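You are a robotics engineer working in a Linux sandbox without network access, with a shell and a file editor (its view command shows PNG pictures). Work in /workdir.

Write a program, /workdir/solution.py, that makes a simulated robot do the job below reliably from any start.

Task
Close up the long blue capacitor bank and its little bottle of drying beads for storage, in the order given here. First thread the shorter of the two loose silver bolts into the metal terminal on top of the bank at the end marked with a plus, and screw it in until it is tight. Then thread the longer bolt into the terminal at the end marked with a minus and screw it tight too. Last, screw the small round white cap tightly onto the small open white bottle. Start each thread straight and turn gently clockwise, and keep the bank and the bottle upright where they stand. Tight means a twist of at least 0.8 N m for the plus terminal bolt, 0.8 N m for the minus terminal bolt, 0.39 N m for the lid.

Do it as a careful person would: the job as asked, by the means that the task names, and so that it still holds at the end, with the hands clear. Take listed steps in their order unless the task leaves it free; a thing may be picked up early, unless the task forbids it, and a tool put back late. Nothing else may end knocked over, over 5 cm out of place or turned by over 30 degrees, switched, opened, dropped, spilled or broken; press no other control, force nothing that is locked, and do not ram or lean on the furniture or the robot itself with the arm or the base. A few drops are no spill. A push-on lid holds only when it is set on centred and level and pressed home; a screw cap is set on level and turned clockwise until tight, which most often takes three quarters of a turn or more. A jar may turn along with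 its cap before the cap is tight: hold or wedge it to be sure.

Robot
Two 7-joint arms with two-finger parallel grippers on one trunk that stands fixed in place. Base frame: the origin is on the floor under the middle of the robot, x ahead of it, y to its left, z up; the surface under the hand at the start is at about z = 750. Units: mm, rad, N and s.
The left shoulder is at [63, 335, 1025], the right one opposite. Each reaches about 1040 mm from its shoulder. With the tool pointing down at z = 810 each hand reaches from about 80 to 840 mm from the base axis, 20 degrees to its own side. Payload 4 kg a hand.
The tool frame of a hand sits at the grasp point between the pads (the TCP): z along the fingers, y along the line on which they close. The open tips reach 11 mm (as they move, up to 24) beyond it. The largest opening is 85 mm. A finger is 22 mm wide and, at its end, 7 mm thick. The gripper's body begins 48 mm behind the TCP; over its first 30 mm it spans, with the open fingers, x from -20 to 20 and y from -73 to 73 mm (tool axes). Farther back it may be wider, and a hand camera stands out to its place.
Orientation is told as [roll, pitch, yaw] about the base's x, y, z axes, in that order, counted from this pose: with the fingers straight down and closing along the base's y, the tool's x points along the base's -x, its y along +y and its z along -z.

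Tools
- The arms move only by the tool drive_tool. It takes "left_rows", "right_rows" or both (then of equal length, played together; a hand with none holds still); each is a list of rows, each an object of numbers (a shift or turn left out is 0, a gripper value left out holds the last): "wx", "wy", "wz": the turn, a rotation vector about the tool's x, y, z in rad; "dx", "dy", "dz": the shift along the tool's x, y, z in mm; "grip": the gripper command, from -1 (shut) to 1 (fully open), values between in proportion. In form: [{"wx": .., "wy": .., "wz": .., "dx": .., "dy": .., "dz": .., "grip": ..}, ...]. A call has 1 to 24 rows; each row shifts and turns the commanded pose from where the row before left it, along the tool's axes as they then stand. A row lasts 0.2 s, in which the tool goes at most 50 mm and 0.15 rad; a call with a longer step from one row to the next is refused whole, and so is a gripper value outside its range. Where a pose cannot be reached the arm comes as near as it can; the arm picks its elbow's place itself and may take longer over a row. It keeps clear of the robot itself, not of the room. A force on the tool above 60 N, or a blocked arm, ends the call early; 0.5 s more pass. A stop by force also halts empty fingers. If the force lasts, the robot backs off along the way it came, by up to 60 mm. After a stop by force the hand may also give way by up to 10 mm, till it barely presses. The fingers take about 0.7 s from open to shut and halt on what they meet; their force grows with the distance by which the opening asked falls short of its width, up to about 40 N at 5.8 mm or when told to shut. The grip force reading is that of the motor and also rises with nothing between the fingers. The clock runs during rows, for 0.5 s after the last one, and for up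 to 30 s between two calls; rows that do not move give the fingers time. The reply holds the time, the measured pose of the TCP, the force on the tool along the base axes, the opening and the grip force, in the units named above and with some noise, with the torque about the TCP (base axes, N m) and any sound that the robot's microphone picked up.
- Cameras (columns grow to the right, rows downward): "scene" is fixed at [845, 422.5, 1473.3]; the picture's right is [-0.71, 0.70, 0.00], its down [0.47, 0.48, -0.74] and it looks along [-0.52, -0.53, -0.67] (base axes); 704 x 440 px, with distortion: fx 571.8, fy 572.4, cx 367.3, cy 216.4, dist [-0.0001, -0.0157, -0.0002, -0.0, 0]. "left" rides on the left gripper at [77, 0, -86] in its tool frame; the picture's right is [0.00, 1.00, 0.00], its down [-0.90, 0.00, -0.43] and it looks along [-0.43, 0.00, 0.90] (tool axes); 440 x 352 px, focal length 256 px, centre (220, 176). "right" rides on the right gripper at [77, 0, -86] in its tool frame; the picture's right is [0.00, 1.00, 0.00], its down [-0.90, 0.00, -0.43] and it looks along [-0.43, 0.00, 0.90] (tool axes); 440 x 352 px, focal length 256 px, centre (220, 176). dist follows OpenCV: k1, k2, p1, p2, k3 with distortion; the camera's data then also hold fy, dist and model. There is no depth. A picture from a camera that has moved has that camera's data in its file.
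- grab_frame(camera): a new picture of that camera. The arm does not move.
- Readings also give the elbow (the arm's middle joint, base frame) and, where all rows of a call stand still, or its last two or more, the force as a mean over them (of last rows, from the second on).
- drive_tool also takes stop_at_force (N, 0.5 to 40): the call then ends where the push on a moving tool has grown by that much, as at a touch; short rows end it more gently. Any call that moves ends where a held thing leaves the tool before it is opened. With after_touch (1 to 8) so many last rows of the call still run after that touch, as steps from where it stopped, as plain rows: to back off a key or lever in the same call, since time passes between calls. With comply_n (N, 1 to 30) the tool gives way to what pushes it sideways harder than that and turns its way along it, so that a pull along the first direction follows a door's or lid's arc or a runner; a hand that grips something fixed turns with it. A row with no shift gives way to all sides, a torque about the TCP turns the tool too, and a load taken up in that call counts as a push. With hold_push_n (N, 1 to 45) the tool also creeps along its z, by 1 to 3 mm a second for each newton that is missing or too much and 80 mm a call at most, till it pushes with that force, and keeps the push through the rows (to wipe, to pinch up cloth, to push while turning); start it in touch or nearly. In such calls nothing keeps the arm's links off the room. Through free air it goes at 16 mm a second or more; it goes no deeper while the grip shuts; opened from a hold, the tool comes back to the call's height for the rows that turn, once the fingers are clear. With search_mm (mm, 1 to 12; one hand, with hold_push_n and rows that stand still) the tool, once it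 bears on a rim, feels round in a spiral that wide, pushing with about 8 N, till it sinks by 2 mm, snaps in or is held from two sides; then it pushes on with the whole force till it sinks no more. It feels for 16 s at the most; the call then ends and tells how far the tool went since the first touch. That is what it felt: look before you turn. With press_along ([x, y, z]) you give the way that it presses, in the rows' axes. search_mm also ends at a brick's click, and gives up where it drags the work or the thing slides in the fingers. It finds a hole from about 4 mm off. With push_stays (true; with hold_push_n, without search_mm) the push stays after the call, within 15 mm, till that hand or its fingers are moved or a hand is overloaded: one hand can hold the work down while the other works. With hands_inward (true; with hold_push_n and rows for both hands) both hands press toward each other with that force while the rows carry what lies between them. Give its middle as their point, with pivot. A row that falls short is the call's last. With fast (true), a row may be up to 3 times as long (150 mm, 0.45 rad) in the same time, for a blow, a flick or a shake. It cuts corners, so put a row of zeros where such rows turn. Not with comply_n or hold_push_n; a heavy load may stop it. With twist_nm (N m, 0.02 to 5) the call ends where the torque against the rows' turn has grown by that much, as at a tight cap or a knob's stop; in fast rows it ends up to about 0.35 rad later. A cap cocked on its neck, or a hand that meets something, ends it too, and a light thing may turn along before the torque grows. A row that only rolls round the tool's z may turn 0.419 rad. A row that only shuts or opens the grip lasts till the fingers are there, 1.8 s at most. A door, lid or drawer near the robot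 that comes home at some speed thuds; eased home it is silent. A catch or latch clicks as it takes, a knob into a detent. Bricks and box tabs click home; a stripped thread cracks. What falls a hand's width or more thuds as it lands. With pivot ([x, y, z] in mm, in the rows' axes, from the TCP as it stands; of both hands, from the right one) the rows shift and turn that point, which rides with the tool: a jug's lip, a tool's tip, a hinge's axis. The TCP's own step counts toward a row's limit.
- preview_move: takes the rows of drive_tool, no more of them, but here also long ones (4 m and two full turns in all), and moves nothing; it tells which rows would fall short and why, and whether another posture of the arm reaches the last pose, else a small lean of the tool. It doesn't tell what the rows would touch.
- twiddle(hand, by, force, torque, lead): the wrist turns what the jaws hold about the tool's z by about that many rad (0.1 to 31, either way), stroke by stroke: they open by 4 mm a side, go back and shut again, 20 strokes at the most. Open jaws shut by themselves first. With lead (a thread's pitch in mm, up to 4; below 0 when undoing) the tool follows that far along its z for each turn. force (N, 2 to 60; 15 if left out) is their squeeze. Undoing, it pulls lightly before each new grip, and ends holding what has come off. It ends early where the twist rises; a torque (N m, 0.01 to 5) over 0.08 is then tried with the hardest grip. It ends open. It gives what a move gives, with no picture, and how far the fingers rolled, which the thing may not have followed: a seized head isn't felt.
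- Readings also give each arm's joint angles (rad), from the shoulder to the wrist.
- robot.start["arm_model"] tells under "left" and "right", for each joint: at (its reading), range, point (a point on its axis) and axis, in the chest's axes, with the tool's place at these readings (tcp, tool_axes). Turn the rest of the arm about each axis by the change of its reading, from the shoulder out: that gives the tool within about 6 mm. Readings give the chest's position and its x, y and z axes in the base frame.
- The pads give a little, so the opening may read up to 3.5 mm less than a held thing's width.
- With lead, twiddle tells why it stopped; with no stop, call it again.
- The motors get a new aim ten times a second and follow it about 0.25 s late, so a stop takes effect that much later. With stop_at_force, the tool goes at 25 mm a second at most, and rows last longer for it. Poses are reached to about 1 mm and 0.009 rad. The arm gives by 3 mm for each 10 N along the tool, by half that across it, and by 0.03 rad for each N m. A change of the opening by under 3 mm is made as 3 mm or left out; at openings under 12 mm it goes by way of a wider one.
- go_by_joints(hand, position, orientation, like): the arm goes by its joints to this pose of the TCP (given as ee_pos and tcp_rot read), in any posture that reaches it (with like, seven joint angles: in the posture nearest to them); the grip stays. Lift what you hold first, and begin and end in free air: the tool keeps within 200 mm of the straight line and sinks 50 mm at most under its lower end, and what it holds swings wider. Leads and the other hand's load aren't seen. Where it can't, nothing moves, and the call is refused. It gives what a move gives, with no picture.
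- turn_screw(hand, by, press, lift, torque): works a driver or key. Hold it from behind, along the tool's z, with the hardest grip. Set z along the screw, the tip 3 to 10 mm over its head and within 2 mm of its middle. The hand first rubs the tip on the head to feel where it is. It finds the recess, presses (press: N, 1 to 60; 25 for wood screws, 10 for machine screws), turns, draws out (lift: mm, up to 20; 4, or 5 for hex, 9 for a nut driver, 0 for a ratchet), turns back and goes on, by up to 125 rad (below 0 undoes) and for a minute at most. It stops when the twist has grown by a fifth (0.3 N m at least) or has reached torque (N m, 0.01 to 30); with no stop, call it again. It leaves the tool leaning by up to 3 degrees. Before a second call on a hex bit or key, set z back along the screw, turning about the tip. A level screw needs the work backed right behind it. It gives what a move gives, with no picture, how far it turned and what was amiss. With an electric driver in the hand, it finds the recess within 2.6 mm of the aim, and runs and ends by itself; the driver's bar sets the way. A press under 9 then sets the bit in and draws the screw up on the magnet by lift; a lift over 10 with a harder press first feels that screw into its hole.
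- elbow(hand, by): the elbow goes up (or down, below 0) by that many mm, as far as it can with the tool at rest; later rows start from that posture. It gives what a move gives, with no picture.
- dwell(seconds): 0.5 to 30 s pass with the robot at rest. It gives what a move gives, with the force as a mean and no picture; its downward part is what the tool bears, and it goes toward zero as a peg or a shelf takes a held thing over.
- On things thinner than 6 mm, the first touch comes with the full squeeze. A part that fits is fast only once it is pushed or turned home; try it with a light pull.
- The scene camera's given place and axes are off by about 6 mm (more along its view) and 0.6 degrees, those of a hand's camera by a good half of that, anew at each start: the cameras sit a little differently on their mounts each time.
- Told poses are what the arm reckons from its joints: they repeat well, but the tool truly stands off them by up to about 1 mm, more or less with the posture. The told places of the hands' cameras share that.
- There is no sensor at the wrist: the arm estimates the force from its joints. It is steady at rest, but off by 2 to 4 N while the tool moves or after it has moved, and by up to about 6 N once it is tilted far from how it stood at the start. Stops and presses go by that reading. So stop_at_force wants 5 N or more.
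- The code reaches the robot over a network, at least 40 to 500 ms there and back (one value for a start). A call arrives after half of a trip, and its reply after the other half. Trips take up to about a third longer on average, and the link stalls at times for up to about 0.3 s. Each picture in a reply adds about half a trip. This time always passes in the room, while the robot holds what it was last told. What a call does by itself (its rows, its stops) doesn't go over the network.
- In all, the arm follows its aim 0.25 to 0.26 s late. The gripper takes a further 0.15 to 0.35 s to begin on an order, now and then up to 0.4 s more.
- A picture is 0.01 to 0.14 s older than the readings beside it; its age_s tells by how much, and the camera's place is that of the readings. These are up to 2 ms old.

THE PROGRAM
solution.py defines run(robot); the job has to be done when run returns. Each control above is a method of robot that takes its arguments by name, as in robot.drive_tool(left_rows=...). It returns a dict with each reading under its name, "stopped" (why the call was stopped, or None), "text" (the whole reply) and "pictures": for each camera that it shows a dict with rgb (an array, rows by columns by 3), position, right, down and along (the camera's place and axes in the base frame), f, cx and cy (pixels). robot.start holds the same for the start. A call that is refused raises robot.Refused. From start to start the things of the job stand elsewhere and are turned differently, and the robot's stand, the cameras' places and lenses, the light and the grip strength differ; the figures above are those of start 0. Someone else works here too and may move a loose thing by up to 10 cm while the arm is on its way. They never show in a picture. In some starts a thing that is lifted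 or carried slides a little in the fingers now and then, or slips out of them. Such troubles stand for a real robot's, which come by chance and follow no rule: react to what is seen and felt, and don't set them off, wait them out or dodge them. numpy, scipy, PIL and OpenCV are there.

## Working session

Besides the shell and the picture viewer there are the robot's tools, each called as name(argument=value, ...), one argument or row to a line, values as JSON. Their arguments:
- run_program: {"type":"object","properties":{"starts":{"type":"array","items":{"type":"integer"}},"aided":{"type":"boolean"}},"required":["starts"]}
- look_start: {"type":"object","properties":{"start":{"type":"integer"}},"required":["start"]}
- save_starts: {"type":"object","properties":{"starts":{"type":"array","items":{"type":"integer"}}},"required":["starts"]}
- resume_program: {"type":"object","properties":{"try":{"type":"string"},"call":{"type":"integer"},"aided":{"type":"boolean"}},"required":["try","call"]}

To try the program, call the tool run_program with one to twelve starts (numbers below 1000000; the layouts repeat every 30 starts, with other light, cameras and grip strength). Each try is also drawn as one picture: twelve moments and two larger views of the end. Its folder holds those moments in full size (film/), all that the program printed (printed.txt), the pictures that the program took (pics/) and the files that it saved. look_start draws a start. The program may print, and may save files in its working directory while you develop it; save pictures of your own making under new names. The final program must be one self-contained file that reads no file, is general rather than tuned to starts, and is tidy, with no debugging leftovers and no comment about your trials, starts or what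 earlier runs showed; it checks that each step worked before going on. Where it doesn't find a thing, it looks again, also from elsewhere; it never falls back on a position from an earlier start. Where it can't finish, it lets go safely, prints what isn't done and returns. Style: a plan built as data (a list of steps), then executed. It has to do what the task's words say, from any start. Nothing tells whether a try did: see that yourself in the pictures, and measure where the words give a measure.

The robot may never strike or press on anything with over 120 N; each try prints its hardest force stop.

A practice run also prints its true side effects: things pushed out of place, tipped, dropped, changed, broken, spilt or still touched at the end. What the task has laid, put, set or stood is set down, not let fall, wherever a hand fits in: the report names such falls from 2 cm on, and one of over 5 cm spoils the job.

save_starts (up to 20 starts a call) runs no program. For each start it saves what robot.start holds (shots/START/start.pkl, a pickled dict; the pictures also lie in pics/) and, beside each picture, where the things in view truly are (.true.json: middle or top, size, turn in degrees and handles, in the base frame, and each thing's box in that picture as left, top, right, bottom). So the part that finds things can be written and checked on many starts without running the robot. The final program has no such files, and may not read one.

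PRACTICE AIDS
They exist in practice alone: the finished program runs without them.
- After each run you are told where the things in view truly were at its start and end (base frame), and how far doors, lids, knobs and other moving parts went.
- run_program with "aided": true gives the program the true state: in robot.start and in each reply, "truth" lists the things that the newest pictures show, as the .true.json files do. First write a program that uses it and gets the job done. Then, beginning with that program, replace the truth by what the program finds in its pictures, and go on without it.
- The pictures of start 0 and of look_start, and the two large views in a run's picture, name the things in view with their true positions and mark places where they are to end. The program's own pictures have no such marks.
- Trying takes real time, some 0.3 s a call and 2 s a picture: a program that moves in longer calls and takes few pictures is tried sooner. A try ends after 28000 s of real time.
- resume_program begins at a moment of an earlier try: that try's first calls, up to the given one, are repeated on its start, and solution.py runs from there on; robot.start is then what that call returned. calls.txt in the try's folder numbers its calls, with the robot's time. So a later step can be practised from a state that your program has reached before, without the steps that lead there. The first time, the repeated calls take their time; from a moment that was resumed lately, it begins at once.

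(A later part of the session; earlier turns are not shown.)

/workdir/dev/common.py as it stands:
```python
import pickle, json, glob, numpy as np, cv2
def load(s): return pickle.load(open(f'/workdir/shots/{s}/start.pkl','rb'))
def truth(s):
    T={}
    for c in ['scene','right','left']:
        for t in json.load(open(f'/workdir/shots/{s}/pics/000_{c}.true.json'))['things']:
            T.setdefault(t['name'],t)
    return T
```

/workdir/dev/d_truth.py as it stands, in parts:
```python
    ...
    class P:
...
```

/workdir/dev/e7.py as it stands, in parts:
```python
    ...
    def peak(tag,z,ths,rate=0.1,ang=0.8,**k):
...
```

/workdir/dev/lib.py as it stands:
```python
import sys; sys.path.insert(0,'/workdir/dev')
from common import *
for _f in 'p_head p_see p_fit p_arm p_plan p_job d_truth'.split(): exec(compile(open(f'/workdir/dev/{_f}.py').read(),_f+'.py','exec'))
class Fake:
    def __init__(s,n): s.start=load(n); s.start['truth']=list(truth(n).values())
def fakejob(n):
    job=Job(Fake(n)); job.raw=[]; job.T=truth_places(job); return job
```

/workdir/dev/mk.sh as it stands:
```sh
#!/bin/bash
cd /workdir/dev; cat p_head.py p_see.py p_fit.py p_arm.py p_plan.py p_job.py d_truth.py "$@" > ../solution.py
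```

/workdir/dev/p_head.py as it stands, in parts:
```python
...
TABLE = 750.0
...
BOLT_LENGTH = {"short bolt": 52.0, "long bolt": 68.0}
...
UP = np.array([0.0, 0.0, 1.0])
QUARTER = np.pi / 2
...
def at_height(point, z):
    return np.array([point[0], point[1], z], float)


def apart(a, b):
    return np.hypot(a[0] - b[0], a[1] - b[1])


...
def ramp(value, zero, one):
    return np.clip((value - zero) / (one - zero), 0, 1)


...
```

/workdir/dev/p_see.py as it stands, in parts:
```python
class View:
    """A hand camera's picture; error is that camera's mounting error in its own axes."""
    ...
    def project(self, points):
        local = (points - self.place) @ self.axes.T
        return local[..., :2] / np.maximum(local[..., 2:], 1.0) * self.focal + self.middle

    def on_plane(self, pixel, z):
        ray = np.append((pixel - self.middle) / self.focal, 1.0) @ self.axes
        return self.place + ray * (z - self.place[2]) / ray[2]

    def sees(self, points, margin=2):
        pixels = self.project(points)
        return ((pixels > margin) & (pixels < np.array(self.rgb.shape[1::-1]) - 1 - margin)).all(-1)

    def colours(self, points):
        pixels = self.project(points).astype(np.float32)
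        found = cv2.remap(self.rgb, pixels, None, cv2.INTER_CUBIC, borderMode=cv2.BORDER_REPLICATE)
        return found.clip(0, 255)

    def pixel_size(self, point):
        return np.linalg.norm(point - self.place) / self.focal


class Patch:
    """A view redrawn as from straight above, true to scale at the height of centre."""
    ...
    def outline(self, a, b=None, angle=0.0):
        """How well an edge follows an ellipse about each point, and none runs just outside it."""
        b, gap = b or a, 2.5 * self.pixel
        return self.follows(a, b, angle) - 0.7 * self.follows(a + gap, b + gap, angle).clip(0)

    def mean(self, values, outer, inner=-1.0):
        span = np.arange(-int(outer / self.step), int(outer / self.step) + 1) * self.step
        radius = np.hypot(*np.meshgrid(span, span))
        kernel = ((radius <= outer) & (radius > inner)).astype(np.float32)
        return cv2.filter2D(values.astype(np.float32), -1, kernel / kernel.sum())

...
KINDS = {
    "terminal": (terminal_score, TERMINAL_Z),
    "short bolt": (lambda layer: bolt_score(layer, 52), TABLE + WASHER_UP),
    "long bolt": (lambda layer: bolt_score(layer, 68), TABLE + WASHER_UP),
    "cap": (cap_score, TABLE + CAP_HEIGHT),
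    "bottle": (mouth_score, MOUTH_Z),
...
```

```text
truly, at the start (base frame, mm): supercapacitor bank middle [513.0, -166.0, 821.0], turned -176.0 degrees; silica gel bottle middle [303.0, 324.0, 782.0], turned 156.0 degrees; lid middle [370.0, 70.0, 756.0], turned 90.0 degrees; minus terminal bolt middle [380.0, -70.0, 784.0], turned 90.0 degrees; plus terminal bolt middle [380.0, -230.0, 776.0], turned 90.0 degrees; minus terminal nut middle [380.0, -70.0, 765.0], turned to 90.0 degrees (shut 0.0, open 12470.0); minus terminal washer middle [380.0, -70.0, 758.0], slid to -0.2 (shut 0.0, open 43.0); insulating tape middle [620.0, 100.0, 759.0], turned 90.0 degrees; plus terminal washer middle [380.0, -230.0, 758.0], slid to -0.2 (shut 0.0, open 27.0); steel parts dish middle [650.0, 295.0, 771.0], turned 90.0 degrees; nine-volt battery middle [718.0, 115.0, 774.0], turned 75.0 degrees; round battery middle [715.0, 190.0, 757.0], turned 78.0 degrees; nine-volt battery middle [730.0, 65.0, 774.0], turned 100.0 degrees
truly, at the end (base frame, mm): supercapacitor bank middle [513.0, -166.0, 821.0], turned -176.0 degrees; silica gel bottle middle [303.0, 324.0, 782.0], turned 156.0 degrees; lid middle [370.0, 70.0, 756.0], turned 90.0 degrees; black box lid middle [626.0, -634.0, 813.0], turned 105.0 degrees; disc case lid middle [628.0, -640.0, 760.0], turned to -0.0 degrees (shut 0.0, open 175.0); clear disc case middle [628.0, -640.0, 754.0], turned 105.0 degrees; steel parts dish middle [650.0, 295.0, 771.0], turned 90.0 degrees; pen pot middle [595.0, 520.0, 799.0], turned 90.0 degrees; minus terminal bolt middle [380.0, -70.0, 784.0], turned 90.0 degrees; insulating tape middle [620.0, 100.0, 759.0], turned 90.0 degrees; minus terminal nut middle [380.0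, -70.0, 765.0], turned to 90.0 degrees (shut 0.0, open 12470.0); minus terminal washer middle [380.0, -70.0, 758.0], slid to -0.2 (shut 0.0, open 43.0); black test probe middle [728.0, -443.0, 756.0], turned 57.0 degrees; black probe lead middle [772.0, -493.0, 754.0]
truly, parts that move: minus terminal nut turns from 0 (shut) to 12470 (open) degrees: 90 at the start, 90 to 90 on the way, 90 at the end; minus terminal washer slides from 0 (shut) to 43 (open) mm: -0.2 at the start, -0.2 to -0.2 on the way, -0.2 at the end; plus terminal washer slides from 0 (shut) to 27 (open) mm: -0.2 at the start, -0.2 to -0.2 on the way, -0.2 at the end; multimeter range dial turns from 0 (shut) to 180 (open) degrees: 54 at the start, 54 to 54 on the way, 54 at the end; plus terminal nut turns from 0 (shut) to 7862 (open) degrees: 90 at the start, 90 to 90 on the way, 90 at the end; disc case lid turns from 0 (shut) to 175 (open) degrees: -0 at the start, -0 to -0 on the way, -0 at the end; red probe-end clip lever turns from 0 (shut) to 38 (open) degrees: 3.4 at the start, 3.4 to 3.4 on the way, 3.4 at the end; minus spring washer slides from 0 (shut) to 44 (open) mm: 0.3 at the start, 0.3 to 0.3 on the way, 0.3 at the end
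CAL left [-1.71, 5.2, -2.35, 5.29, -1.26, -5.1] [369.86, 70.29, 762.0] 0.19
CAL right [-0.96, -2.8, 1.85, -3.43, -1.3, 0.88] [370.39, 70.39, 762.0] 0.15

start 68: the program ran to its end; ended at 176 s after 79 calls; force stops 0; side effects: none; picture: runs/034_start68/film.png
truly, at the start (base frame, mm): supercapacitor bank middle [613.0, -96.0, 821.0], turned -76.0 degrees; silica gel bottle middle [513.0, 392.0, 782.0], turned 4.0 degrees; minus terminal bolt middle [430.0, -20.0, 784.0], turned 90.0 degrees; plus terminal bolt middle [430.0, -180.0, 776.0], turned 90.0 degrees; minus terminal nut middle [430.0, -20.0, 765.0], turned to 90.0 degrees (shut 0.0, open 12470.0); plus terminal nut middle [430.0, -180.0, 765.0], turned to 90.0 degrees (shut 0.0, open 7862.0); minus terminal washer middle [430.0, -20.0, 758.0], slid to -0.2 (shut 0.0, open 43.0); plus terminal washer middle [430.0, -180.0, 758.0], slid to -0.2 (shut 0.0, open 27.0); lid middle [420.0, 120.0, 756.0], turned 90.0 degrees
truly, at the end (base frame, mm): supercapacitor bank middle [613.0, -96.0, 821.0], turned -76.0 degrees; silica gel bottle middle [513.0, 392.0, 782.0], turned 4.0 degrees; steel parts dish middle [700.0, 345.0, 771.0], turned 90.0 degrees; pen pot middle [645.0, 570.0, 799.0], turned 90.0 degrees; lid middle [420.0, 120.0, 756.0], turned 90.0 degrees; insulating tape middle [670.0, 150.0, 759.0], turned 90.0 degrees; round battery middle [765.0, 240.0, 757.0], turned 78.0 degrees; black box lid middle [676.0, -584.0, 813.0], turned 105.0 degrees; round battery middle [800.0, 240.0, 757.0], turned 98.0 degrees; black storage box middle [676.0, -584.0, 789.0], turned 105.0 degrees; nine-volt battery middle [768.0, 165.0, 774.0], turned 75.0 degrees; yellow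 duster middle [802.0, 537.0, 751.0], its own corners [[905.0, 437.0, 751.0], [904.0, 634.0, 751.0], [706.0, 634.0, 751.0], [707.0, 437.0, 752.0]], 100% lying open; disc case lid middle [678.0, -590.0, 760.0], turned to -0.0 degrees (shut 0.0, open 175.0); clear disc case middle [678.0, -590.0, 754.0], turned 105.0 degrees; nine-volt battery middle [780.0, 115.0, 774.0], turned 100.0 degrees; minus terminal bolt middle [430.0, -20.0, 784.0], turned 90.0 degrees
truly, parts that move: minus terminal nut turns from 0 (shut) to 12470 (open) degrees: 90 at the start, 90 to 90 on the way, 90 at the end; plus terminal nut turns from 0 (shut) to 7862 (open) degrees: 90 at the start, 90 to 90 on the way, 90 at the end; minus terminal washer slides from 0 (shut) to 43 (open) mm: -0.2 at the start, -0.2 to -0.2 on the way, -0.2 at the end; plus terminal washer slides from 0 (shut) to 27 (open) mm: -0.2 at the start, -0.2 to -0.2 on the way, -0.2 at the end; multimeter range dial turns from 0 (shut) to 180 (open) degrees: 54 at the start, 54 to 54 on the way, 54 at the end; disc case lid turns from 0 (shut) to 175 (open) degrees: -0 at the start, -0 to -0 on the way, -0 at the end; minus spring washer slides from 0 (shut) to 44 (open) mm: 0.3 at the start, 0.3 to 0.3 on the way, 0.3 at the end; multimeter hold button slides from 0 (shut) to 2 (open) mm: -0 at the start, -0 to -0 on the way, -0 at the end
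CAL left [-3.59, 3.01, 9.05, 6.35, 2.08, 0.13] [420.3, 119.93, 762.0] 0.28
CAL right [-1.6, 3.65, 0.36, 2.82, -1.09, 5.33] [420.91, 120.36, 762.0] 0.13

start 69: the program ran to its end; ended at 168 s after 70 calls; force stops 0; side effects: none; picture: runs/034_start69/film.png
truly, at the start (base frame, mm): supercapacitor bank middle [515.0, -127.0, 821.0], turned 93.0 degrees; silica gel bottle middle [489.0, 160.0, 782.0], turned -80.0 degrees; lid middle [320.0, 120.0, 756.0], turned 90.0 degrees; plus terminal bolt middle [330.0, -180.0, 776.0], turned 90.0 degrees; insulating tape middle [570.0, 150.0, 759.0], turned 90.0 degrees; plus terminal nut middle [330.0, -180.0, 765.0], turned to 90.0 degrees (shut 0.0, open 7862.0); plus terminal washer middle [330.0, -180.0, 758.0], slid to -0.2 (shut 0.0, open 27.0); minus terminal bolt middle [330.0, -20.0, 784.0], turned 90.0 degrees; steel parts dish middle [600.0, 345.0, 771.0], turned 90.0 degrees; minus terminal nut middle [330.0, -20.0, 765.0], turned to 90.0 degrees (shut 0.0, open 12470.0); minus terminal washer middle [330.0, -20.0, 758.0], slid to -0.2 (shut 0.0, open 43.0); nine-volt battery middle [668.0, 165.0, 774.0], turned 75.0 degrees; round battery middle [665.0, 241.0, 757.0], turned 78.0 degrees; nine-volt battery middle [680.0, 115.0, 774.0], turned 100.0 degrees; round battery middle [700.0, 241.0, 757.0], turned 98.0 degrees
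truly, at the end (base frame, mm): supercapacitor bank middle [515.0, -127.0, 821.0], turned 93.0 degrees; silica gel bottle middle [489.0, 160.0, 782.0], turned -80.0 degrees; insulating tape middle [570.0, 150.0, 759.0], turned 90.0 degrees; lid middle [320.0, 120.0, 756.0], turned 90.0 degrees; nine-volt battery middle [668.0, 165.0, 774.0], turned 75.0 degrees; black box lid middle [576.0, -584.0, 813.0], turned 105.0 degrees; nine-volt battery middle [680.0, 115.0, 774.0], turned 100.0 degrees; minus terminal bolt middle [330.0, -20.0, 784.0], turned 90.0 degrees; minus terminal nut middle [330.0, -20.0, 765.0], turned to 90.0 degrees (shut 0.0, open 12470.0); minus terminal washer middle [330.0, -20.0, 758.0], slid to -0.2 (shut 0.0, open 43.0); steel parts dish middle [600.0, 345.0, 771.0], turned 90.0 degrees; disc case lid middle [578.0, -590.0, 760.0], turned to -0.0 degrees (shut 0.0, open 175.0); clear disc case middle [578.0, -590.0, 754.0], turned 105.0 degrees; plus terminal bolt middle [330.0, -180.0, 776.0], turned 90.0 degrees; plus terminal nut middle [330.0, -180.0, 765.0], turned to 90.0 degrees (shut 0.0, open 7862.0); red test probe middle [723.0, -452.0, 758.0], turned 89.0 degrees
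truly, parts that move: plus terminal nut turns from 0 (shut) to 7862 (open) degrees: 90 at the start, 90 to 90 on the way, 90 at the end; plus terminal washer slides from 0 (shut) to 27 (open) mm: -0.2 at the start, -0.2 to -0.2 on the way, -0.2 at the end; minus terminal nut turns from 0 (shut) to 12470 (open) degrees: 90 at the start, 90 to 90 on the way, 90 at the end; minus terminal washer slides from 0 (shut) to 43 (open) mm: -0.2 at the start, -0.2 to -0.2 on the way, -0.2 at the end; disc case lid turns from 0 (shut) to 175 (open) degrees: -0 at the start, -0 to -0 on the way, -0 at the end; power strip switch turns from -11 (shut) to 11 (open) degrees: -11 at the start, -11 to -11 on the way, -11 at the end; red probe-end clip lever turns from 0 (shut) to 38 (open) degrees: 3.4 at the start, 3.4 to 3.4 on the way, 3.4 at the end; black probe-end clip lever turns from 0 (shut) to 38 (open) degrees: 3.1 at the start, 3.1 to 3.1 on the way, 3.1 at the end
CAL left [3.0, 3.96, 3.46, 3.86, -2.82, -5.77] [319.62, 119.97, 762.0] 0.14
CAL right [-1.05, -0.73, 5.03, -1.11, -2.25, -6.2] [319.88, 120.37, 762.0] 0.09

start 70: the program ran to its end; ended at 165 s after 84 calls; force stops 0; side effects: none; picture: runs/034_start70/film.png
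truly, at the start (base frame, mm): supercapacitor bank middle [579.0, -163.0, 821.0], turned 116.0 degrees; silica gel bottle middle [457.0, 418.0, 782.0], turned 28.0 degrees; minus terminal bolt middle [430.0, -20.0, 784.0], turned 90.0 degrees; plus terminal bolt middle [430.0, -180.0, 776.0], turned 90.0 degrees; plus terminal nut middle [430.0, -180.0, 765.0], turned to 90.0 degrees (shut 0.0, open 7862.0); minus terminal nut middle [430.0, -20.0, 765.0], turned to 90.0 degrees (shut 0.0, open 12470.0); plus terminal washer middle [430.0, -180.0, 758.0], slid to -0.2 (shut 0.0, open 27.0); minus terminal washer middle [430.0, -20.0, 758.0], slid to -0.2 (shut 0.0, open 43.0); lid middle [420.0, 120.0, 756.0], turned 90.0 degrees; steel parts dish middle [700.0, 345.0, 771.0], turned 90.0 degrees
truly, at the end (base frame, mm): supercapacitor bank middle [579.0, -163.0, 821.0], turned 116.0 degrees; silica gel bottle middle [457.0, 418.0, 782.0], turned 28.0 degrees; pen pot middle [645.0, 570.0, 799.0], turned 90.0 degrees; steel parts dish middle [700.0, 345.0, 771.0], turned 90.0 degrees; lid middle [420.0, 120.0, 756.0], turned 90.0 degrees; black box lid middle [676.0, -584.0, 813.0], turned 105.0 degrees; black storage box middle [676.0, -584.0, 789.0], turned 105.0 degrees; insulating tape middle [670.0, 150.0, 759.0], turned 90.0 degrees; disc case lid middle [678.0, -590.0, 760.0], turned to -0.0 degrees (shut 0.0, open 175.0); clear disc case middle [678.0, -590.0, 754.0], turned 105.0 degrees; round battery middle [765.0, 241.0, 757.0], turned 78.0 degrees; yellow duster middle [802.0, 537.0, 751.0], its own corners [[905.0, 437.0, 751.0], [904.0, 634.0, 751.0], [705.0, 634.0, 751.0], [707.0, 437.0, 752.0]], 100% lying open; round battery middle [800.0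, 241.0, 757.0], turned 98.0 degrees; nine-volt battery middle [768.0, 165.0, 774.0], turned 75.0 degrees; minus terminal bolt middle [430.0, -20.0, 784.0], turned 90.0 degrees; minus terminal nut middle [430.0, -20.0, 765.0], turned to 90.0 degrees (shut 0.0, open 12470.0)
truly, parts that move: plus terminal nut turns from 0 (shut) to 7862 (open) degrees: 90 at the start, 90 to 90 on the way, 90 at the end; minus terminal nut turns from 0 (shut) to 12470 (open) degrees: 90 at the start, 90 to 90 on the way, 90 at the end; plus terminal washer slides from 0 (shut) to 27 (open) mm: -0.2 at the start, -0.2 to -0.2 on the way, -0.2 at the end; minus terminal washer slides from 0 (shut) to 43 (open) mm: -0.2 at the start, -0.2 to -0.2 on the way, -0.2 at the end; multimeter hold button slides from 0 (shut) to 2 (open) mm: -0 at the start, -0 to -0 on the way, -0 at the end; black probe-end clip lever turns from 0 (shut) to 38 (open) degrees: 3.1 at the start, 3.1 to 3.1 on the way, 3.1 at the end; multimeter range dial turns from 0 (shut) to 180 (open) degrees: 54 at the start, 54 to 54 on the way, 54 at the end; disc case lid turns from 0 (shut) to 175 (open) degrees: -0 at the start, -0 to -0 on the way, -0 at the end
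CAL left [2.36, -0.7, -5.02, -0.71, -2.54, -4.86] [420.35, 119.41, 762.0] 0.16
CAL right [0.51, 1.6, 2.3, 2.16, -11.67, 8.05] [420.19, 120.37, 762.0] 0.19

start 71: the program ran to its end; ended at 156 s after 77 calls; force stops 0; side effects: none; picture: runs/034_start71/film.png
truly, at the start (base frame, mm): supercapacitor bank middle [606.0, -148.0, 821.0], turned 126.0 degrees; silica gel bottle middle [433.0, 247.0, 782.0], turned -162.0 degrees; plus terminal bolt middle [430.0, -180.0, 776.0], turned 90.0 degrees; minus terminal bolt middle [430.0, -20.0, 784.0], turned 90.0 degrees; plus terminal nut middle [430.0, -180.0, 765.0], turned to 90.0 degrees (shut 0.0, open 7862.0); plus terminal washer middle [430.0, -180.0, 758.0], slid to -0.2 (shut 0.0, open 27.0); minus terminal nut middle [430.0, -20.0, 765.0], turned to 90.0 degrees (shut 0.0, open 12470.0); minus terminal washer middle [430.0, -20.0, 758.0], slid to -0.2 (shut 0.0, open 43.0); lid middle [420.0, 120.0, 756.0], turned 90.0 degrees
truly, at the end (base frame, mm): supercapacitor bank middle [606.0, -148.0, 821.0], turned 126.0 degrees; silica gel bottle middle [433.0, 247.0, 782.0], turned -162.0 degrees; lid middle [420.0, 120.0, 756.0], turned 90.0 degrees; minus terminal bolt middle [430.0, -20.0, 784.0], turned 90.0 degrees; minus terminal nut middle [430.0, -20.0, 765.0], turned to 90.0 degrees (shut 0.0, open 12470.0); minus terminal washer middle [430.0, -20.0, 758.0], slid to -0.2 (shut 0.0, open 43.0); insulating tape middle [670.0, 150.0, 759.0], turned 90.0 degrees; black box lid middle [676.0, -584.0, 813.0], turned 105.0 degrees; black storage box middle [676.0, -584.0, 789.0], turned 105.0 degrees; disc case lid middle [678.0, -590.0, 760.0], turned to -0.0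 degrees (shut 0.0, open 175.0); nine-volt battery middle [768.0, 165.0, 774.0], turned 75.0 degrees; clear disc case middle [678.0, -590.0, 754.0], turned 105.0 degrees; nine-volt battery middle [780.0, 115.0, 774.0], turned 100.0 degrees; blank disc middle [763.0, -721.0, 811.0], turned -150.0 degrees; blank disc middle [763.0, -720.0, 809.0], turned 170.0 degrees; blank disc middle [763.0, -720.0, 807.0], turned 90.0 degrees
truly, parts that move: plus terminal nut turns from 0 (shut) to 7862 (open) degrees: 90 at the start, 90 to 90 on the way, 90 at the end; plus terminal washer slides from 0 (shut) to 27 (open) mm: -0.2 at the start, -0.2 to -0.2 on the way, -0.2 at the end; minus terminal nut turns from 0 (shut) to 12470 (open) degrees: 90 at the start, 90 to 90 on the way, 90 at the end; minus terminal washer slides from 0 (shut) to 43 (open) mm: -0.2 at the start, -0.2 to -0.2 on the way, -0.2 at the end; disc case lid turns from 0 (shut) to 175 (open) degrees: -0 at the start, -0 to -0 on the way, -0 at the end; black probe-end clip lever turns from 0 (shut) to 38 (open) degrees: 3.1 at the start, 3.1 to 3.1 on the way, 3.1 at the end; multimeter range dial turns from 0 (shut) to 180 (open) degrees: 54 at the start, 54 to 54 on the way, 54 at the end; minus spring washer slides from 0 (shut) to 44 (open) mm: 0.3 at the start, 0.3 to 0.3 on the way, 0.3 at the end
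CAL left [1.95, 2.65, 0.85, -0.51, -4.42, 1.9] [420.5, 120.41, 762.0] 0.12
CAL right [-2.25, 1.64, 2.86, 1.1, -4.85, 0.52] [421.32, 119.55, 762.0] 0.18
```

```bash
cd /workdir/dev; cat > t3.py <<'E'
from lib import *
import glob
tiles=[]
for d in sorted(glob.glob('../runs/034_*')):
    D=pickle.load(open(d+'/data.pkl','rb')); P=D['places']; row_=[]
    for name in('plus','minus'):
        o=P['minus' if name=='plus' else 'plus']; u=(o-P[name])/326
        for n,a,p in D['close']:
            if n!=name: continue
            v=View(p,D['err'][a]); s=np.arange(-20,80,0.8); t=np.arange(-36,36,0.8)
            pts=at_height(P[name],890)+s[None,:,None]*u+t[:,None,None]*np.cross(UP,u)
            row_.append(v.colours(pts).astype(np.uint8))
    tiles.append(np.hstack(row_))
im=np.hstack([np.vstack(tiles[:6]),np.vstack(tiles[6:])])
cv2.imwrite('/tmp/a.png',cv2.resize(im[...,::-1],None,fx=1.4,fy=1.4))
E
python t3.py
```

```text
(no output)
```

View /tmp/a.png

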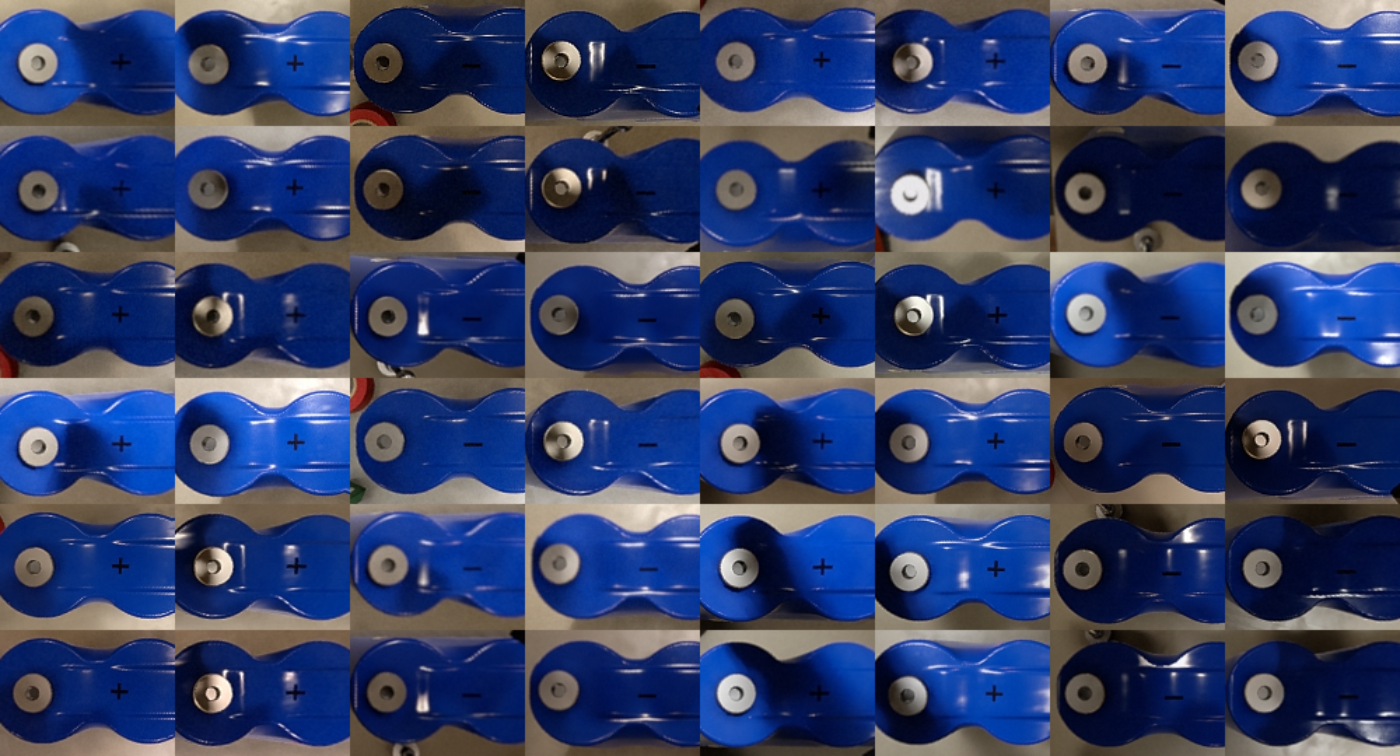

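```bash
cd /workdir/dev; cat > p_find.py <<'E'

def score_map(view, kind, centre, half, step):
    score, height = KINDS[kind]
    layer = functools.lru_cache(None)(lambda z: Patch(view, at_height(centre, z), half, step))
    return layer(height), score(layer)


def support(views, kind, point, within=7.0):
    """How much the better half of the views that take in point show such a thing there."""
    scores = []
    for view in views:
        if view.sees(point, 10):
            patch, score = score_map(view, kind, point, 45, 1.0)
            scores.append(score[np.linalg.norm(patch.points - point, axis=-1) < within].max())
    return np.mean(sorted(scores + [0.0], reverse=True)[:max(2, (len(scores) + 1) // 2)])


def candidates(views, kind):
    """Places where the views show such a thing, with their support, best first."""
    peaks = []
    for view in views:
        patch, score = score_map(view, kind, view.on_plane(view.middle, TABLE), 380, 1.25)
        peaks += patch.peaks(score, 0.12)[:4]
    places = []
    for _, place in sorted(peaks, key=lambda peak: -peak[0]):
        if all(apart(place, other) > 12 for other in places):
            places.append(place)
    return sorted(((support(views, kind, place), place) for place in places), key=lambda found: -found[0])
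E
sed -i 's/p_fit p_arm/p_fit p_find p_arm/; s/p_fit.py p_arm.py/p_fit.py p_find.py p_arm.py/' lib.py mk.sh
cat > t4.py <<'E'
from lib import *
import glob,time,multiprocessing as mp
cv2.setNumThreads(1)
def one(d):
    D=pickle.load(open(d+'/data.pkl','rb')); P=D['places']; out=d[-8:]; t0=time.time()
    for k in KINDS:
        vs=[View(p,D['err'][a] if k!='cap' else np.zeros(6)) for a,p in D['survey']]
        C=candidates(vs,k); tp=[P['plus'],P['minus']] if k=='terminal' else [P[k]]
        good=[max([(round(float(s),2),round(apart(p,t))) for s,p in C if apart(p,t)<12]+[(0,0)]) for t in tp]
        bad=[(round(float(s),2),p[:2].round().astype(int).tolist(),[n[:2] for n in P if apart(P[n],p)<15]) for s,p in C if all(apart(p,t)>=12 for t in tp)][:2 if 'bolt' in k else 1]
        out+=f' | {k[:2]} {good} {bad}'.replace(', []','').replace(', ',',')
    return out+' %.0fs'%(time.time()-t0)
with mp.Pool(2) as M: print('\n'.join(M.map(one,sorted(glob.glob(sys.argv[1])))))
E
python t4.py '../runs/034_*'
```

```text
_start60 | te [(0.63,1),(0.57,1)] [(0.26,[625,-161])] | sh [(0.37,0)] [(0.22,[381,29],['lo']),(0.21,[715,214])] | lo [(0.32,0)] [(0.28,[380,-130],['sh']),(0.2,[536,185],['bo'])] | ca [(0.77,1)] [(0.19,[610,383])] | bo [(0.48,0)] [(0.16,[695,-294])] 20s
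_start61 | te [(0.67,1),(0.69,1)] [(0.25,[486,-46])] | sh [(0.22,1)] [(0.27,[718,216]),(0.21,[728,167])] | lo [(0.33,0)] [(0.22,[452,318],['bo']),(0.19,[718,221])] | ca [(0.62,6)] [(0.21,[764,-276])] | bo [(0.68,1)] [(0.16,[921,-7])] 20s
_start62 | te [(0.66,1),(0.78,0)] [(0.25,[573,20])] | sh [(0.26,1)] [(0.26,[765,215]),(0.21,[430,31],['lo'])] | lo [(0.3,1)] [(0.2,[548,228],['bo']),(0.19,[429,-129],['sh'])] | ca [(0.83,6)] [(0.2,[353,508])] | bo [(0.59,1)] [(0.2,[705,216])] 20s
_start63 | te [(0.52,3),(0.78,1)] [(0.27,[658,-192])] | sh [(0.31,2)] [(0.21,[887,141]),(0.21,[425,-15],['lo'])] | lo [(0.34,2)] [(0.27,[501,386],['bo']),(0.23,[501,372],['bo'])] | ca [(0.71,6)] [(0.18,[356,529])] | bo [(0.71,2)] [(0.18,[896,320])] 20s
_start64 | te [(0.65,2),(0.51,1)] [(0.26,[516,-192])] | sh [(0.34,1)] [(0.23,[380,-19],['lo']),(0.21,[297,259],['bo'])] | lo [(0.31,1)] [(0.24,[299,260],['bo']),(0.23,[381,-180],['sh'])] | ca [(0.64,4)] [(0.3,[447,-256])] | bo [(0.33,1)] [(0.2,[696,-312])] 20s
_start65 | te [(0.77,0),(0.66,1)] [(0.25,[384,-225])] | sh [(0.17,1)] [(0.23,[329,-20],['lo']),(0.21,[679,111])] | lo [(0.31,1)] [(0.2,[258,186],['bo']),(0.18,[667,154])] | ca [(0.65,9)] [(0.2,[515,-208])] | bo [(0.22,2)] [(0.18,[874,-56])] 20s
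_start66 | te [(0.81,2),(0.73,1)] [(0.2,[555,-215])] | sh [(0.35,0)] [(0.25,[713,166]),(0.22,[836,149])] | lo [(0.31,2)] [(0.25,[379,-180],['sh']),(0.2,[367,248],['bo'])] | ca [(0.81,4)] [(0.2,[527,-529])] | bo [(0.67,4)] [(0.17,[658,163])] 20s
_start67 | te [(0.58,1),(0.54,1)] [(0.24,[538,-183])] | sh [(0.27,1)] [(0.27,[714,116]),(0.27,[379,-69],['lo'])] | lo [(0.32,1)] [(0.21,[297,329],['bo']),(0.21,[306,311],['bo'])] | ca [(0.74,10)] [(0.25,[343,-194])] | bo [(0.62,1)] [(0.16,[922,-103])] 20s
_start68 | te [(0.7,1),(0.64,2)] [(0.26,[649,-146])] | sh [(0.3,1)] [(0.26,[894,149]),(0.23,[432,-20],['lo'])] | lo [(0.32,1)] [(0.21,[515,391],['bo']),(0.17,[436,-187],['sh'])] | ca [(0.8,10)] [(0.16,[171,-461])] | bo [(0.61,2)] [(0.24,[836,121])] 19s
_start69 | te [(0.72,2),(0.73,1)] [(0.2,[539,-127])] | sh [(0.31,1)] [(0.22,[666,165]),(0.21,[328,-19],['lo'])] | lo [(0.33,0)] [(0.26,[329,-179],['sh']),(0.2,[491,162],['bo'])] | ca [(0.48,9)] [(0.23,[802,-358])] | bo [(0.56,1)] [(0.18,[754,-558])] 19s
_start70 | te [(0.39,1),(0.79,1)] [(0.22,[573,-93])] | sh [(0.29,1)] [(0.24,[432,-19],['lo']),(0.2,[454,409],['bo'])] | lo [(0.35,1)] [(0.21,[454,421],['bo']),(0.16,[617,583])] | ca [(0.78,9)] [(0.22,[458,370])] | bo [(0.74,1)] [(0.17,[898,330])] 19s
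_start71 | te [(0.65,2),(0.74,2)] [(0.2,[588,-80])] | sh [(0.32,1)] [(0.26,[769,165]),(0.23,[431,-19],['lo'])] | lo [(0.33,1)] [(0.23,[432,245],['bo']),(0.18,[766,165])] | ca [(0.84,4)] [(0.21,[924,-362])] | bo [(0.67,2)] [(0.17,[901,318])] 19s
```

```bash
cd /workdir/dev; cat > t5.py <<'E'
from lib import *
import glob
tiles=[]
for d in sorted(glob.glob('../runs/034_*'))[:8]:
    D=pickle.load(open(d+'/data.pkl','rb')); P=D['places']; row_=[]
    for name in('short bolt','long bolt'):
        vs=[View(p,D['err'][a]) for a,p in D['survey']]; vs=[v for v in vs if v.sees(P[name],20)][-4:]
        vs+=[View(p,D['err'][a]) for n,a,p in D['close'] if n==name]
        r=[Patch(v,P[name],42,0.75).rgb.astype(np.uint8) for v in vs]
        row_+=[r[0]*0]*(6-len(r))+r
    tiles.append(np.hstack(row_))
cv2.imwrite('/tmp/a.png',np.vstack(tiles)[...,::-1])
E
python t5.py
```

```text
(no output)
```

View /tmp/a.png

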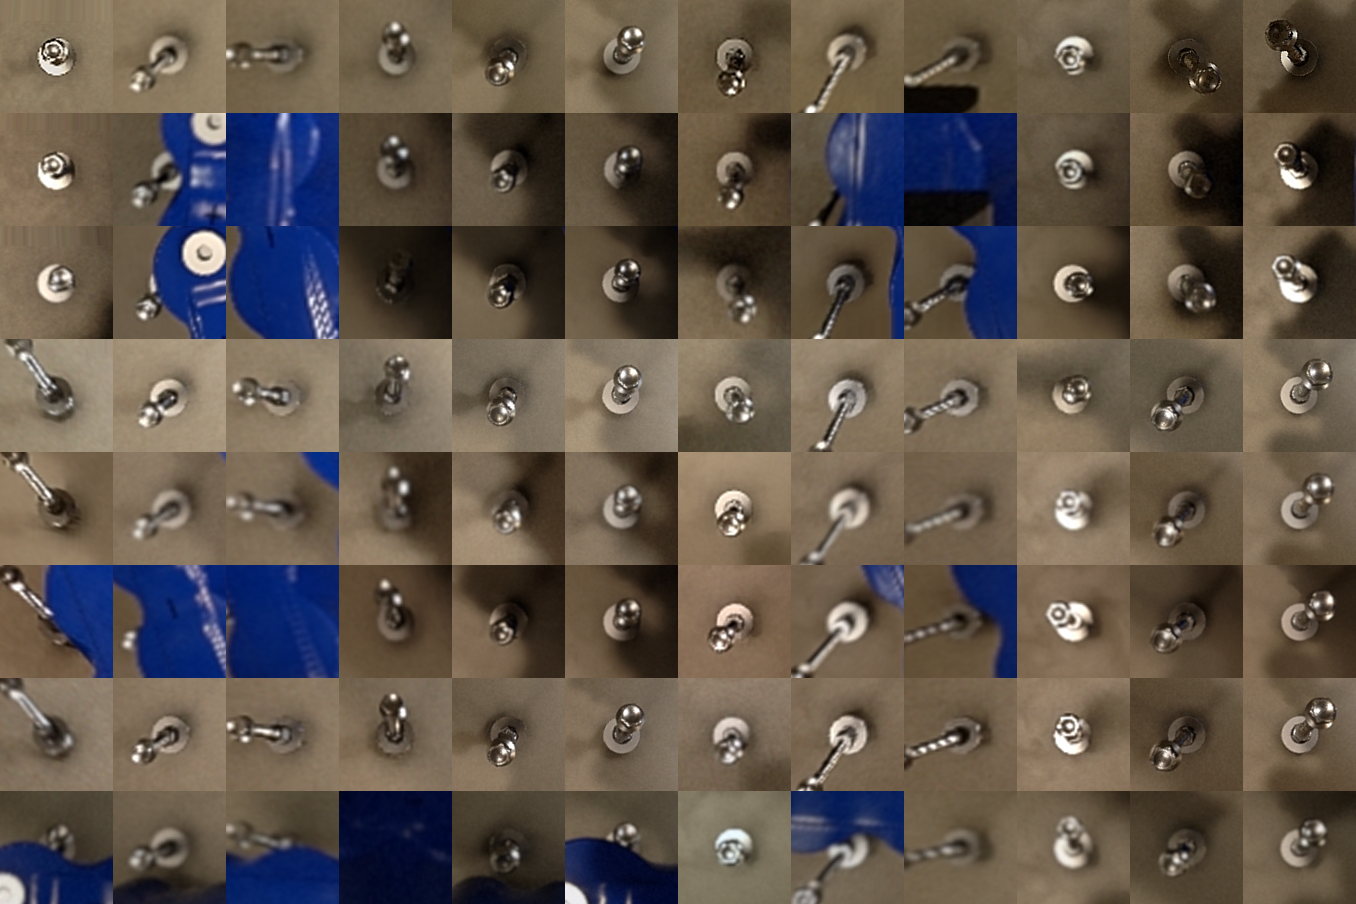

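```bash
cd /workdir/dev; cat > t6.py <<'E'
from lib import *
import glob,time,multiprocessing as mp
cv2.setNumThreads(1)
def unit(v): return v/(np.linalg.norm(v,axis=-1,keepdims=True)+1e-9)
def busy_of(view):
    if not hasattr(view,'busy'):
        tone=cv2.GaussianBlur(np.log(view.rgb.mean(-1)+12),(0,0),0.8)
        fine=tone-cv2.GaussianBlur(tone,(0,0),1.6)
        e=cv2.GaussianBlur(fine**2,(0,0),1.1)
        level=4*np.percentile(e,40)+0.012**2
        b=e/(e+level)
        blue=(view.rgb[...,2]>1.25*view.rgb[...,:2].max(-1)+4).astype(np.float32)
        hidden=cv2.dilate(cv2.erode(blue,np.ones((5,5))),np.ones((11,11)))
        view.busy=np.dstack([b,1-hidden]).astype(np.float32)
    return view.busy
def sample(view,pts):
    return cv2.remap(busy_of(view),view.project(pts).astype(np.float32),None,cv2.INTER_LINEAR)
def likeness(view,tips,axis,length):
    gap=3.5*view.pixel_size(tips.mean(0))+1
    axis=np.broadcast_to(axis,tips.shape)[:,None]; tips=tips[:,None]
    ray=unit(tips+length/2*axis-view.place); side=unit(np.cross(axis,ray)); onward=np.cross(ray,side)
    slant=(axis*onward).sum(-1,keepdims=True)
    s=np.linspace(14,length-8,6)[:,None]
    t=np.linspace(-QUARTER,QUARTER,7)[:,None]
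    head=tips+(length-4)*axis; foot=tips+8.5*axis; facing=abs((axis*ray).sum(-1,keepdims=True))
    shank=sample(view,tips+s*axis)
    crown=sample(view,head+4*(np.sin(2*t)*side+np.cos(2*t)*onward))
    s2=np.linspace(24,length-12,4)[:,None]
    clear=np.minimum(s2-8.5,length-5-s2)*slant>14
    width=np.where(clear,4,14)+gap
    flank=sample(view,np.concatenate([tips+s2*axis+width*side,tips+s2*axis-width*side],1))
    over=sample(view,head+np.sin(t)*np.where(slant*(length-13)>20,9+gap,14+gap)*side+np.cos(t)*(np.maximum(9*facing+3*slant,14*facing-slant*(length-13))+gap)*onward)
    under=sample(view,foot+np.sin(t)*(14+gap)*side-np.cos(t)*(np.maximum(14*facing,8.5*slant+4*facing)+gap)*onward)
    ins=[(x[...,0]*x[...,1]).mean(1) for x in(shank,crown)]
    outs=[((x[...,0]*x[...,1]).sum(1)+0.5)/(x[...,1].sum(1)+1) for x in(flank,over,under)]
    return np.minimum(*ins)-0.5*(np.mean(outs,0)+np.max(outs,0))
def fuse(S):
    S=np.sort(np.r_[S,np.zeros((1,S.shape[1]))],0)[::-1]; return S[:max(2,len(S)//2)].mean(0)
def one(d):
    D=pickle.load(open(d+'/data.pkl','rb')); P=D['places']; out=d[-8:]; t0=time.time()
    vs=[View(p,D['err'][a]) for a,p in D['survey']]
    X,Y=np.meshgrid(np.arange(180,950,2.5),np.arange(-600,600,2.5)); G=np.c_[X.ravel(),Y.ravel(),0*X.ravel()+750]
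    for k,L in BOLT_LENGTH.items():
        S=[];N=0
        for v in vs:
            m=v.sees(G,8)&v.sees(G+L*UP,8)&(np.linalg.norm(G-v.place,axis=1)<620); idx=np.flatnonzero(m); s=np.full(len(G),-1.)
            for ch in np.array_split(idx,len(idx)//3000+1):
                if len(ch): s[ch]=likeness(v,G[ch],UP,L)
            S.append(s); N=N+m
        S=np.sort(np.maximum(np.array(S),0),0)[::-1]; n=np.maximum(2,(N+1)//2)
        F=(S*(np.arange(len(S))[:,None]<n)).sum(0)/n; F=F.reshape(X.shape).astype(np.float32)
        top=(F>=cv2.dilate(F,np.ones((9,9))))&(F>0.05); C=sorted(zip(F[top],G[top.ravel()]),key=lambda x:-x[0])
        tp=[P[k]]
        good=[max([(round(float(s),2),round(apart(p,t))) for s,p in C if apart(p,t)<12]+[(0,0)]) for t in tp]
        bad=[(round(float(s),2),p[:2].round().astype(int).tolist(),[n[:2] for n in P if apart(P[n],p)<15]) for s,p in C if all(apart(p,t)>=12 for t in tp)][:3]
        cl=[[round(float(likeness(View(p,D['err'][a]),at_height(P[k],750)[None],UP,l)[0]),2) for l in(52,68)] for n,a,p in D['close'] if n==k]
        out+=f' | {k[:2]} {good} {bad} {cl}'.replace(', []','').replace(', ',',')
    return out+' %.0fs'%(time.time()-t0)
with mp.Pool(2) as M: print('\n'.join(M.map(one,sorted(glob.glob(sys.argv[1])))))
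E
python t6.py '../runs/034_*'
```

```text
_start60 | sh [(0.76,2)] [(0.68,[382,28],['lo']),(0.57,[612,-235]),(0.52,[718,215])] [[0.67,0.54],[0.65,0.57]] | lo [(0.75,6)] [(0.73,[380,-128],['sh']),(0.54,[610,-238]),(0.53,[708,205])] [[0.47,0.57],[0.5,0.53]] 5s
_start61 | sh [(0.72,2)] [(0.58,[718,215]),(0.56,[380,30],['lo']),(0.54,[590,435])] [[0.5,0.34],[0.73,0.72]] | lo [(0.62,2)] [(0.72,[380,-125],['sh']),(0.57,[452,328],['bo']),(0.55,[712,210])] [[0.4,0.42],[0.49,0.51]] 5s
_start62 | sh [(0.7,6)] [(0.64,[428,30],['lo']),(0.63,[332,-380]),(0.62,[335,-192])] [[0.52,0.48],[0.46,0.45]] | lo [(0.72,2)] [(0.65,[428,-125],['sh']),(0.61,[335,-362]),(0.6,[335,-298])] [[0.37,0.5],[0.42,0.46]] 5s
_start63 | sh [(0.74,0)] [(0.68,[428,-20],['lo']),(0.61,[332,-305]),(0.61,[335,-160])] [[0.64,0.57],[0.62,0.5]] | lo [(0.7,2)] [(0.74,[428,-172],['sh']),(0.58,[335,-332]),(0.57,[335,-308])] [[0.52,0.65],[0.57,0.61]] 5s
_start64 | sh [(0.64,6)] [(0.6,[380,-22],['lo']),(0.52,[588,305]),(0.52,[605,402])] [[0.58,0.41],[0.55,0.52]] | lo [(0.64,2)] [(0.63,[388,-172],['sh']),(0.51,[590,305]),(0.49,[602,398])] [[0.59,0.67],[0.46,0.5]] 4s
_start65 | sh [(0.67,2)] [(0.6,[678,115]),(0.58,[330,-20],['lo']),(0.54,[670,168])] [[0.55,0.49],[0.6,0.59]] | lo [(0.63,2)] [(0.68,[330,-175],['sh']),(0.6,[680,115]),(0.56,[660,158])] [[0.54,0.57],[0.48,0.54]] 5s
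_start66 | sh [(0.72,2)] [(0.65,[722,115]),(0.63,[378,-20],['lo']),(0.57,[715,162])] [[0.71,0.59],[0.64,0.48]] | lo [(0.68,0)] [(0.69,[390,-182],['sh']),(0.52,[718,110]),(0.51,[590,300])] [[0.47,0.56],[0.49,0.59]] 4s
_start67 | sh [(0.58,8)] [(0.57,[380,-72],['lo']),(0.51,[715,110]),(0.5,[385,60])] [[0.58,0.53],[0.07,0.25]] | lo [(0.6,2)] [(0.6,[382,-232],['sh']),(0.52,[710,110]),(0.47,[700,242])] [[0.59,0.61],[0.49,0.51]] 5s
_start68 | sh [(0.71,4)] [(0.68,[338,-320]),(0.68,[338,-308]),(0.67,[338,-190])] [[0.59,0.42],[0.66,0.61]] | lo [(0.7,2)] [(0.74,[425,-172],['sh']),(0.6,[338,-310]),(0.6,[340,-298])] [[0.61,0.64],[0.55,0.61]] 5s
_start69 | sh [(0.7,2)] [(0.59,[678,115]),(0.57,[330,-22],['lo']),(0.55,[550,390])] [[0.62,0.59],[0.59,0.42]] | lo [(0.63,4)] [(0.66,[340,-180],['sh']),(0.58,[675,112]),(0.53,[545,390])] [[0.54,0.68],[0.56,0.65]] 4s
_start70 | sh [(0.7,4)] [(0.66,[335,118]),(0.64,[335,268]),(0.64,[335,148])] [[0.7,0.59],[0.65,0.54]] | lo [(0.64,2)] [(0.7,[435,-182],['sh']),(0.61,[335,115]),(0.59,[335,140])] [[0.49,0.51],[0.47,0.49]] 5s
_start71 | sh [(0.71,0)] [(0.62,[335,-328]),(0.61,[338,-368]),(0.61,[338,-175])] [[0.55,0.39],[0.7,0.66]] | lo [(0.65,0)] [(0.72,[435,-182],['sh']),(0.6,[338,-282]),(0.6,[338,-235])] [[0.48,0.48],[0.44,0.51]] 4s
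```

```bash
cd /workdir/dev; cat > t7.py <<'E'
from lib import *
import glob,time,multiprocessing as mp
cv2.setNumThreads(1)
def ring_map(views,point,radius,tol=1.5,step=0.75):
    tot,wt=0,0.5
    for v in views:
        if not v.sees(point,10): continue
        p=Patch(v,point,radius+8+8,step)
        w=ramp(p.mean(p.blue(),radius),0.6,0.2)*min(1,(1.2/v.pixel_size(point)))**2
        k=2*int(tol/step)+1
        tot=tot+w*cv2.dilate(p.outline(radius),np.ones((k,k))); wt=wt+w
    n=int(round((radius+8)/step)); m=int(round(8/step)); c=tot.shape[0]//2 if np.ndim(tot) else None
    if c is None: return np.zeros((2*m+1,)*2)
    return (tot/wt)[c-m:c+m+1,c-m:c+m+1]
def bolt_scores(views,p):
    w=ring_map(views,at_height(p,759.3),14); out=[]
    for L in (52,68):
        f=ring_map(views,at_height(p,750+L-5),8.6); s=np.sqrt(w.clip(0)*f.clip(0)); i=s.argmax()
        out.append((round(float(s.flat[i]),2),round(float(w.flat[i]),2),round(float(f.flat[i]),2)))
    return out
def one(d):
    D=pickle.load(open(d+'/data.pkl','rb')); P=D['places']; out=d[-8:]; t0=time.time()
    vs=[View(p,D['err'][a]) for a,p in D['survey']]; more=vs+[View(p,D['err'][a]) for a,p in D['cal']]
    import os; fn=d+'/cands.pkl'
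    if not os.path.exists(fn): pickle.dump([c for k in BOLT_LENGTH for c in candidates(vs,k)[:8]],open(fn,'wb'))
    C=pickle.load(open(fn,'rb'))
    for k in BOLT_LENGTH:
        out+=f' | {k[:2]} {bolt_scores(more,P[k])} close {[x[0] for x in bolt_scores([View(p,D["err"][a]) for n,a,p in D["close"] if n==k],P[k])]}'
    bad=sorted([(max(bolt_scores(more,p)),p[:2].round().astype(int).tolist()) for s,p in C if all(apart(p,P[k])>12 for k in BOLT_LENGTH)])[::-1][:1]
    return (out+f' BAD {bad} %.0fs'%(time.time()-t0)).replace(', ',',')
with mp.Pool(2) as M: print('\n'.join(M.map(one,sorted(glob.glob(sys.argv[1])))))
E
python t7.py '../runs/034_*'
```

```text
_start60 | sh [(0.23,0.28,0.19),(0.19,0.27,0.13)] close [0.26,0.16] | lo [(0.14,0.25,0.07),(0.29,0.32,0.26)] close [0.14,0.21] BAD [((0.15,0.11,0.2),[536,185])] 10s
_start61 | sh [(0.2,0.24,0.16),(0.19,0.24,0.15)] close [0.3,0.24] | lo [(0.17,0.33,0.09),(0.27,0.35,0.21)] close [0.26,0.32] BAD [((0.19,0.13,0.26),[452,318])] 10s
_start62 | sh [(0.24,0.24,0.24),(0.18,0.24,0.13)] close [0.3,0.21] | lo [(0.13,0.36,0.05),(0.28,0.38,0.21)] close [0.27,0.27] BAD [((0.17,0.11,0.24),[548,228])] 11s
_start63 | sh [(0.21,0.23,0.19),(0.15,0.21,0.1)] close [0.24,0.15] | lo [(0.15,0.37,0.06),(0.31,0.38,0.25)] close [0.18,0.28] BAD [((0.18,0.13,0.25),[501,386])] 10s
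_start64 | sh [(0.19,0.2,0.18),(0.14,0.19,0.11)] close [0.26,0.2] | lo [(0.17,0.32,0.09),(0.29,0.37,0.24)] close [0.16,0.33] BAD [((0.15,0.13,0.18),[717,168])] 10s
_start65 | sh [(0.19,0.23,0.15),(0.16,0.23,0.11)] close [0.31,0.27] | lo [(0.15,0.37,0.06),(0.32,0.42,0.25)] close [0.2,0.34] BAD [((0.16,0.14,0.2),[680,112])] 11s
_start66 | sh [(0.22,0.24,0.2),(0.16,0.23,0.11)] close [0.28,0.15] | lo [(0.14,0.34,0.06),(0.29,0.34,0.25)] close [0.15,0.32] BAD [((0.18,0.2,0.17),[713,166])] 10s
_start67 | sh [(0.19,0.18,0.19),(0.12,0.1,0.13)] close [0.15,0.13] | lo [(0.16,0.37,0.07),(0.27,0.38,0.2)] close [0.26,0.34] BAD [((0.17,0.14,0.2),[714,116])] 10s
_start68 | sh [(0.19,0.2,0.17),(0.13,0.2,0.09)] close [0.22,0.16] | lo [(0.14,0.29,0.06),(0.29,0.36,0.24)] close [0.19,0.3] BAD [((0.15,0.12,0.19),[509,391])] 10s
_start69 | sh [(0.21,0.25,0.18),(0.17,0.28,0.1)] close [0.29,0.15] | lo [(0.13,0.36,0.05),(0.32,0.36,0.28)] close [0.15,0.32] BAD [((0.16,0.12,0.22),[677,111])] 9s
_start70 | sh [(0.2,0.2,0.21),(0.12,0.17,0.09)] close [0.27,0.13] | lo [(0.13,0.3,0.06),(0.27,0.34,0.22)] close [0.2,0.25] BAD [((0.13,0.11,0.15),[768,163])] 10s
_start71 | sh [(0.2,0.22,0.19),(0.14,0.19,0.1)] close [0.25,0.15] | lo [(0.14,0.32,0.06),(0.29,0.36,0.23)] close [0.21,0.29] BAD [((0.17,0.18,0.17),[766,165])] 10s
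```

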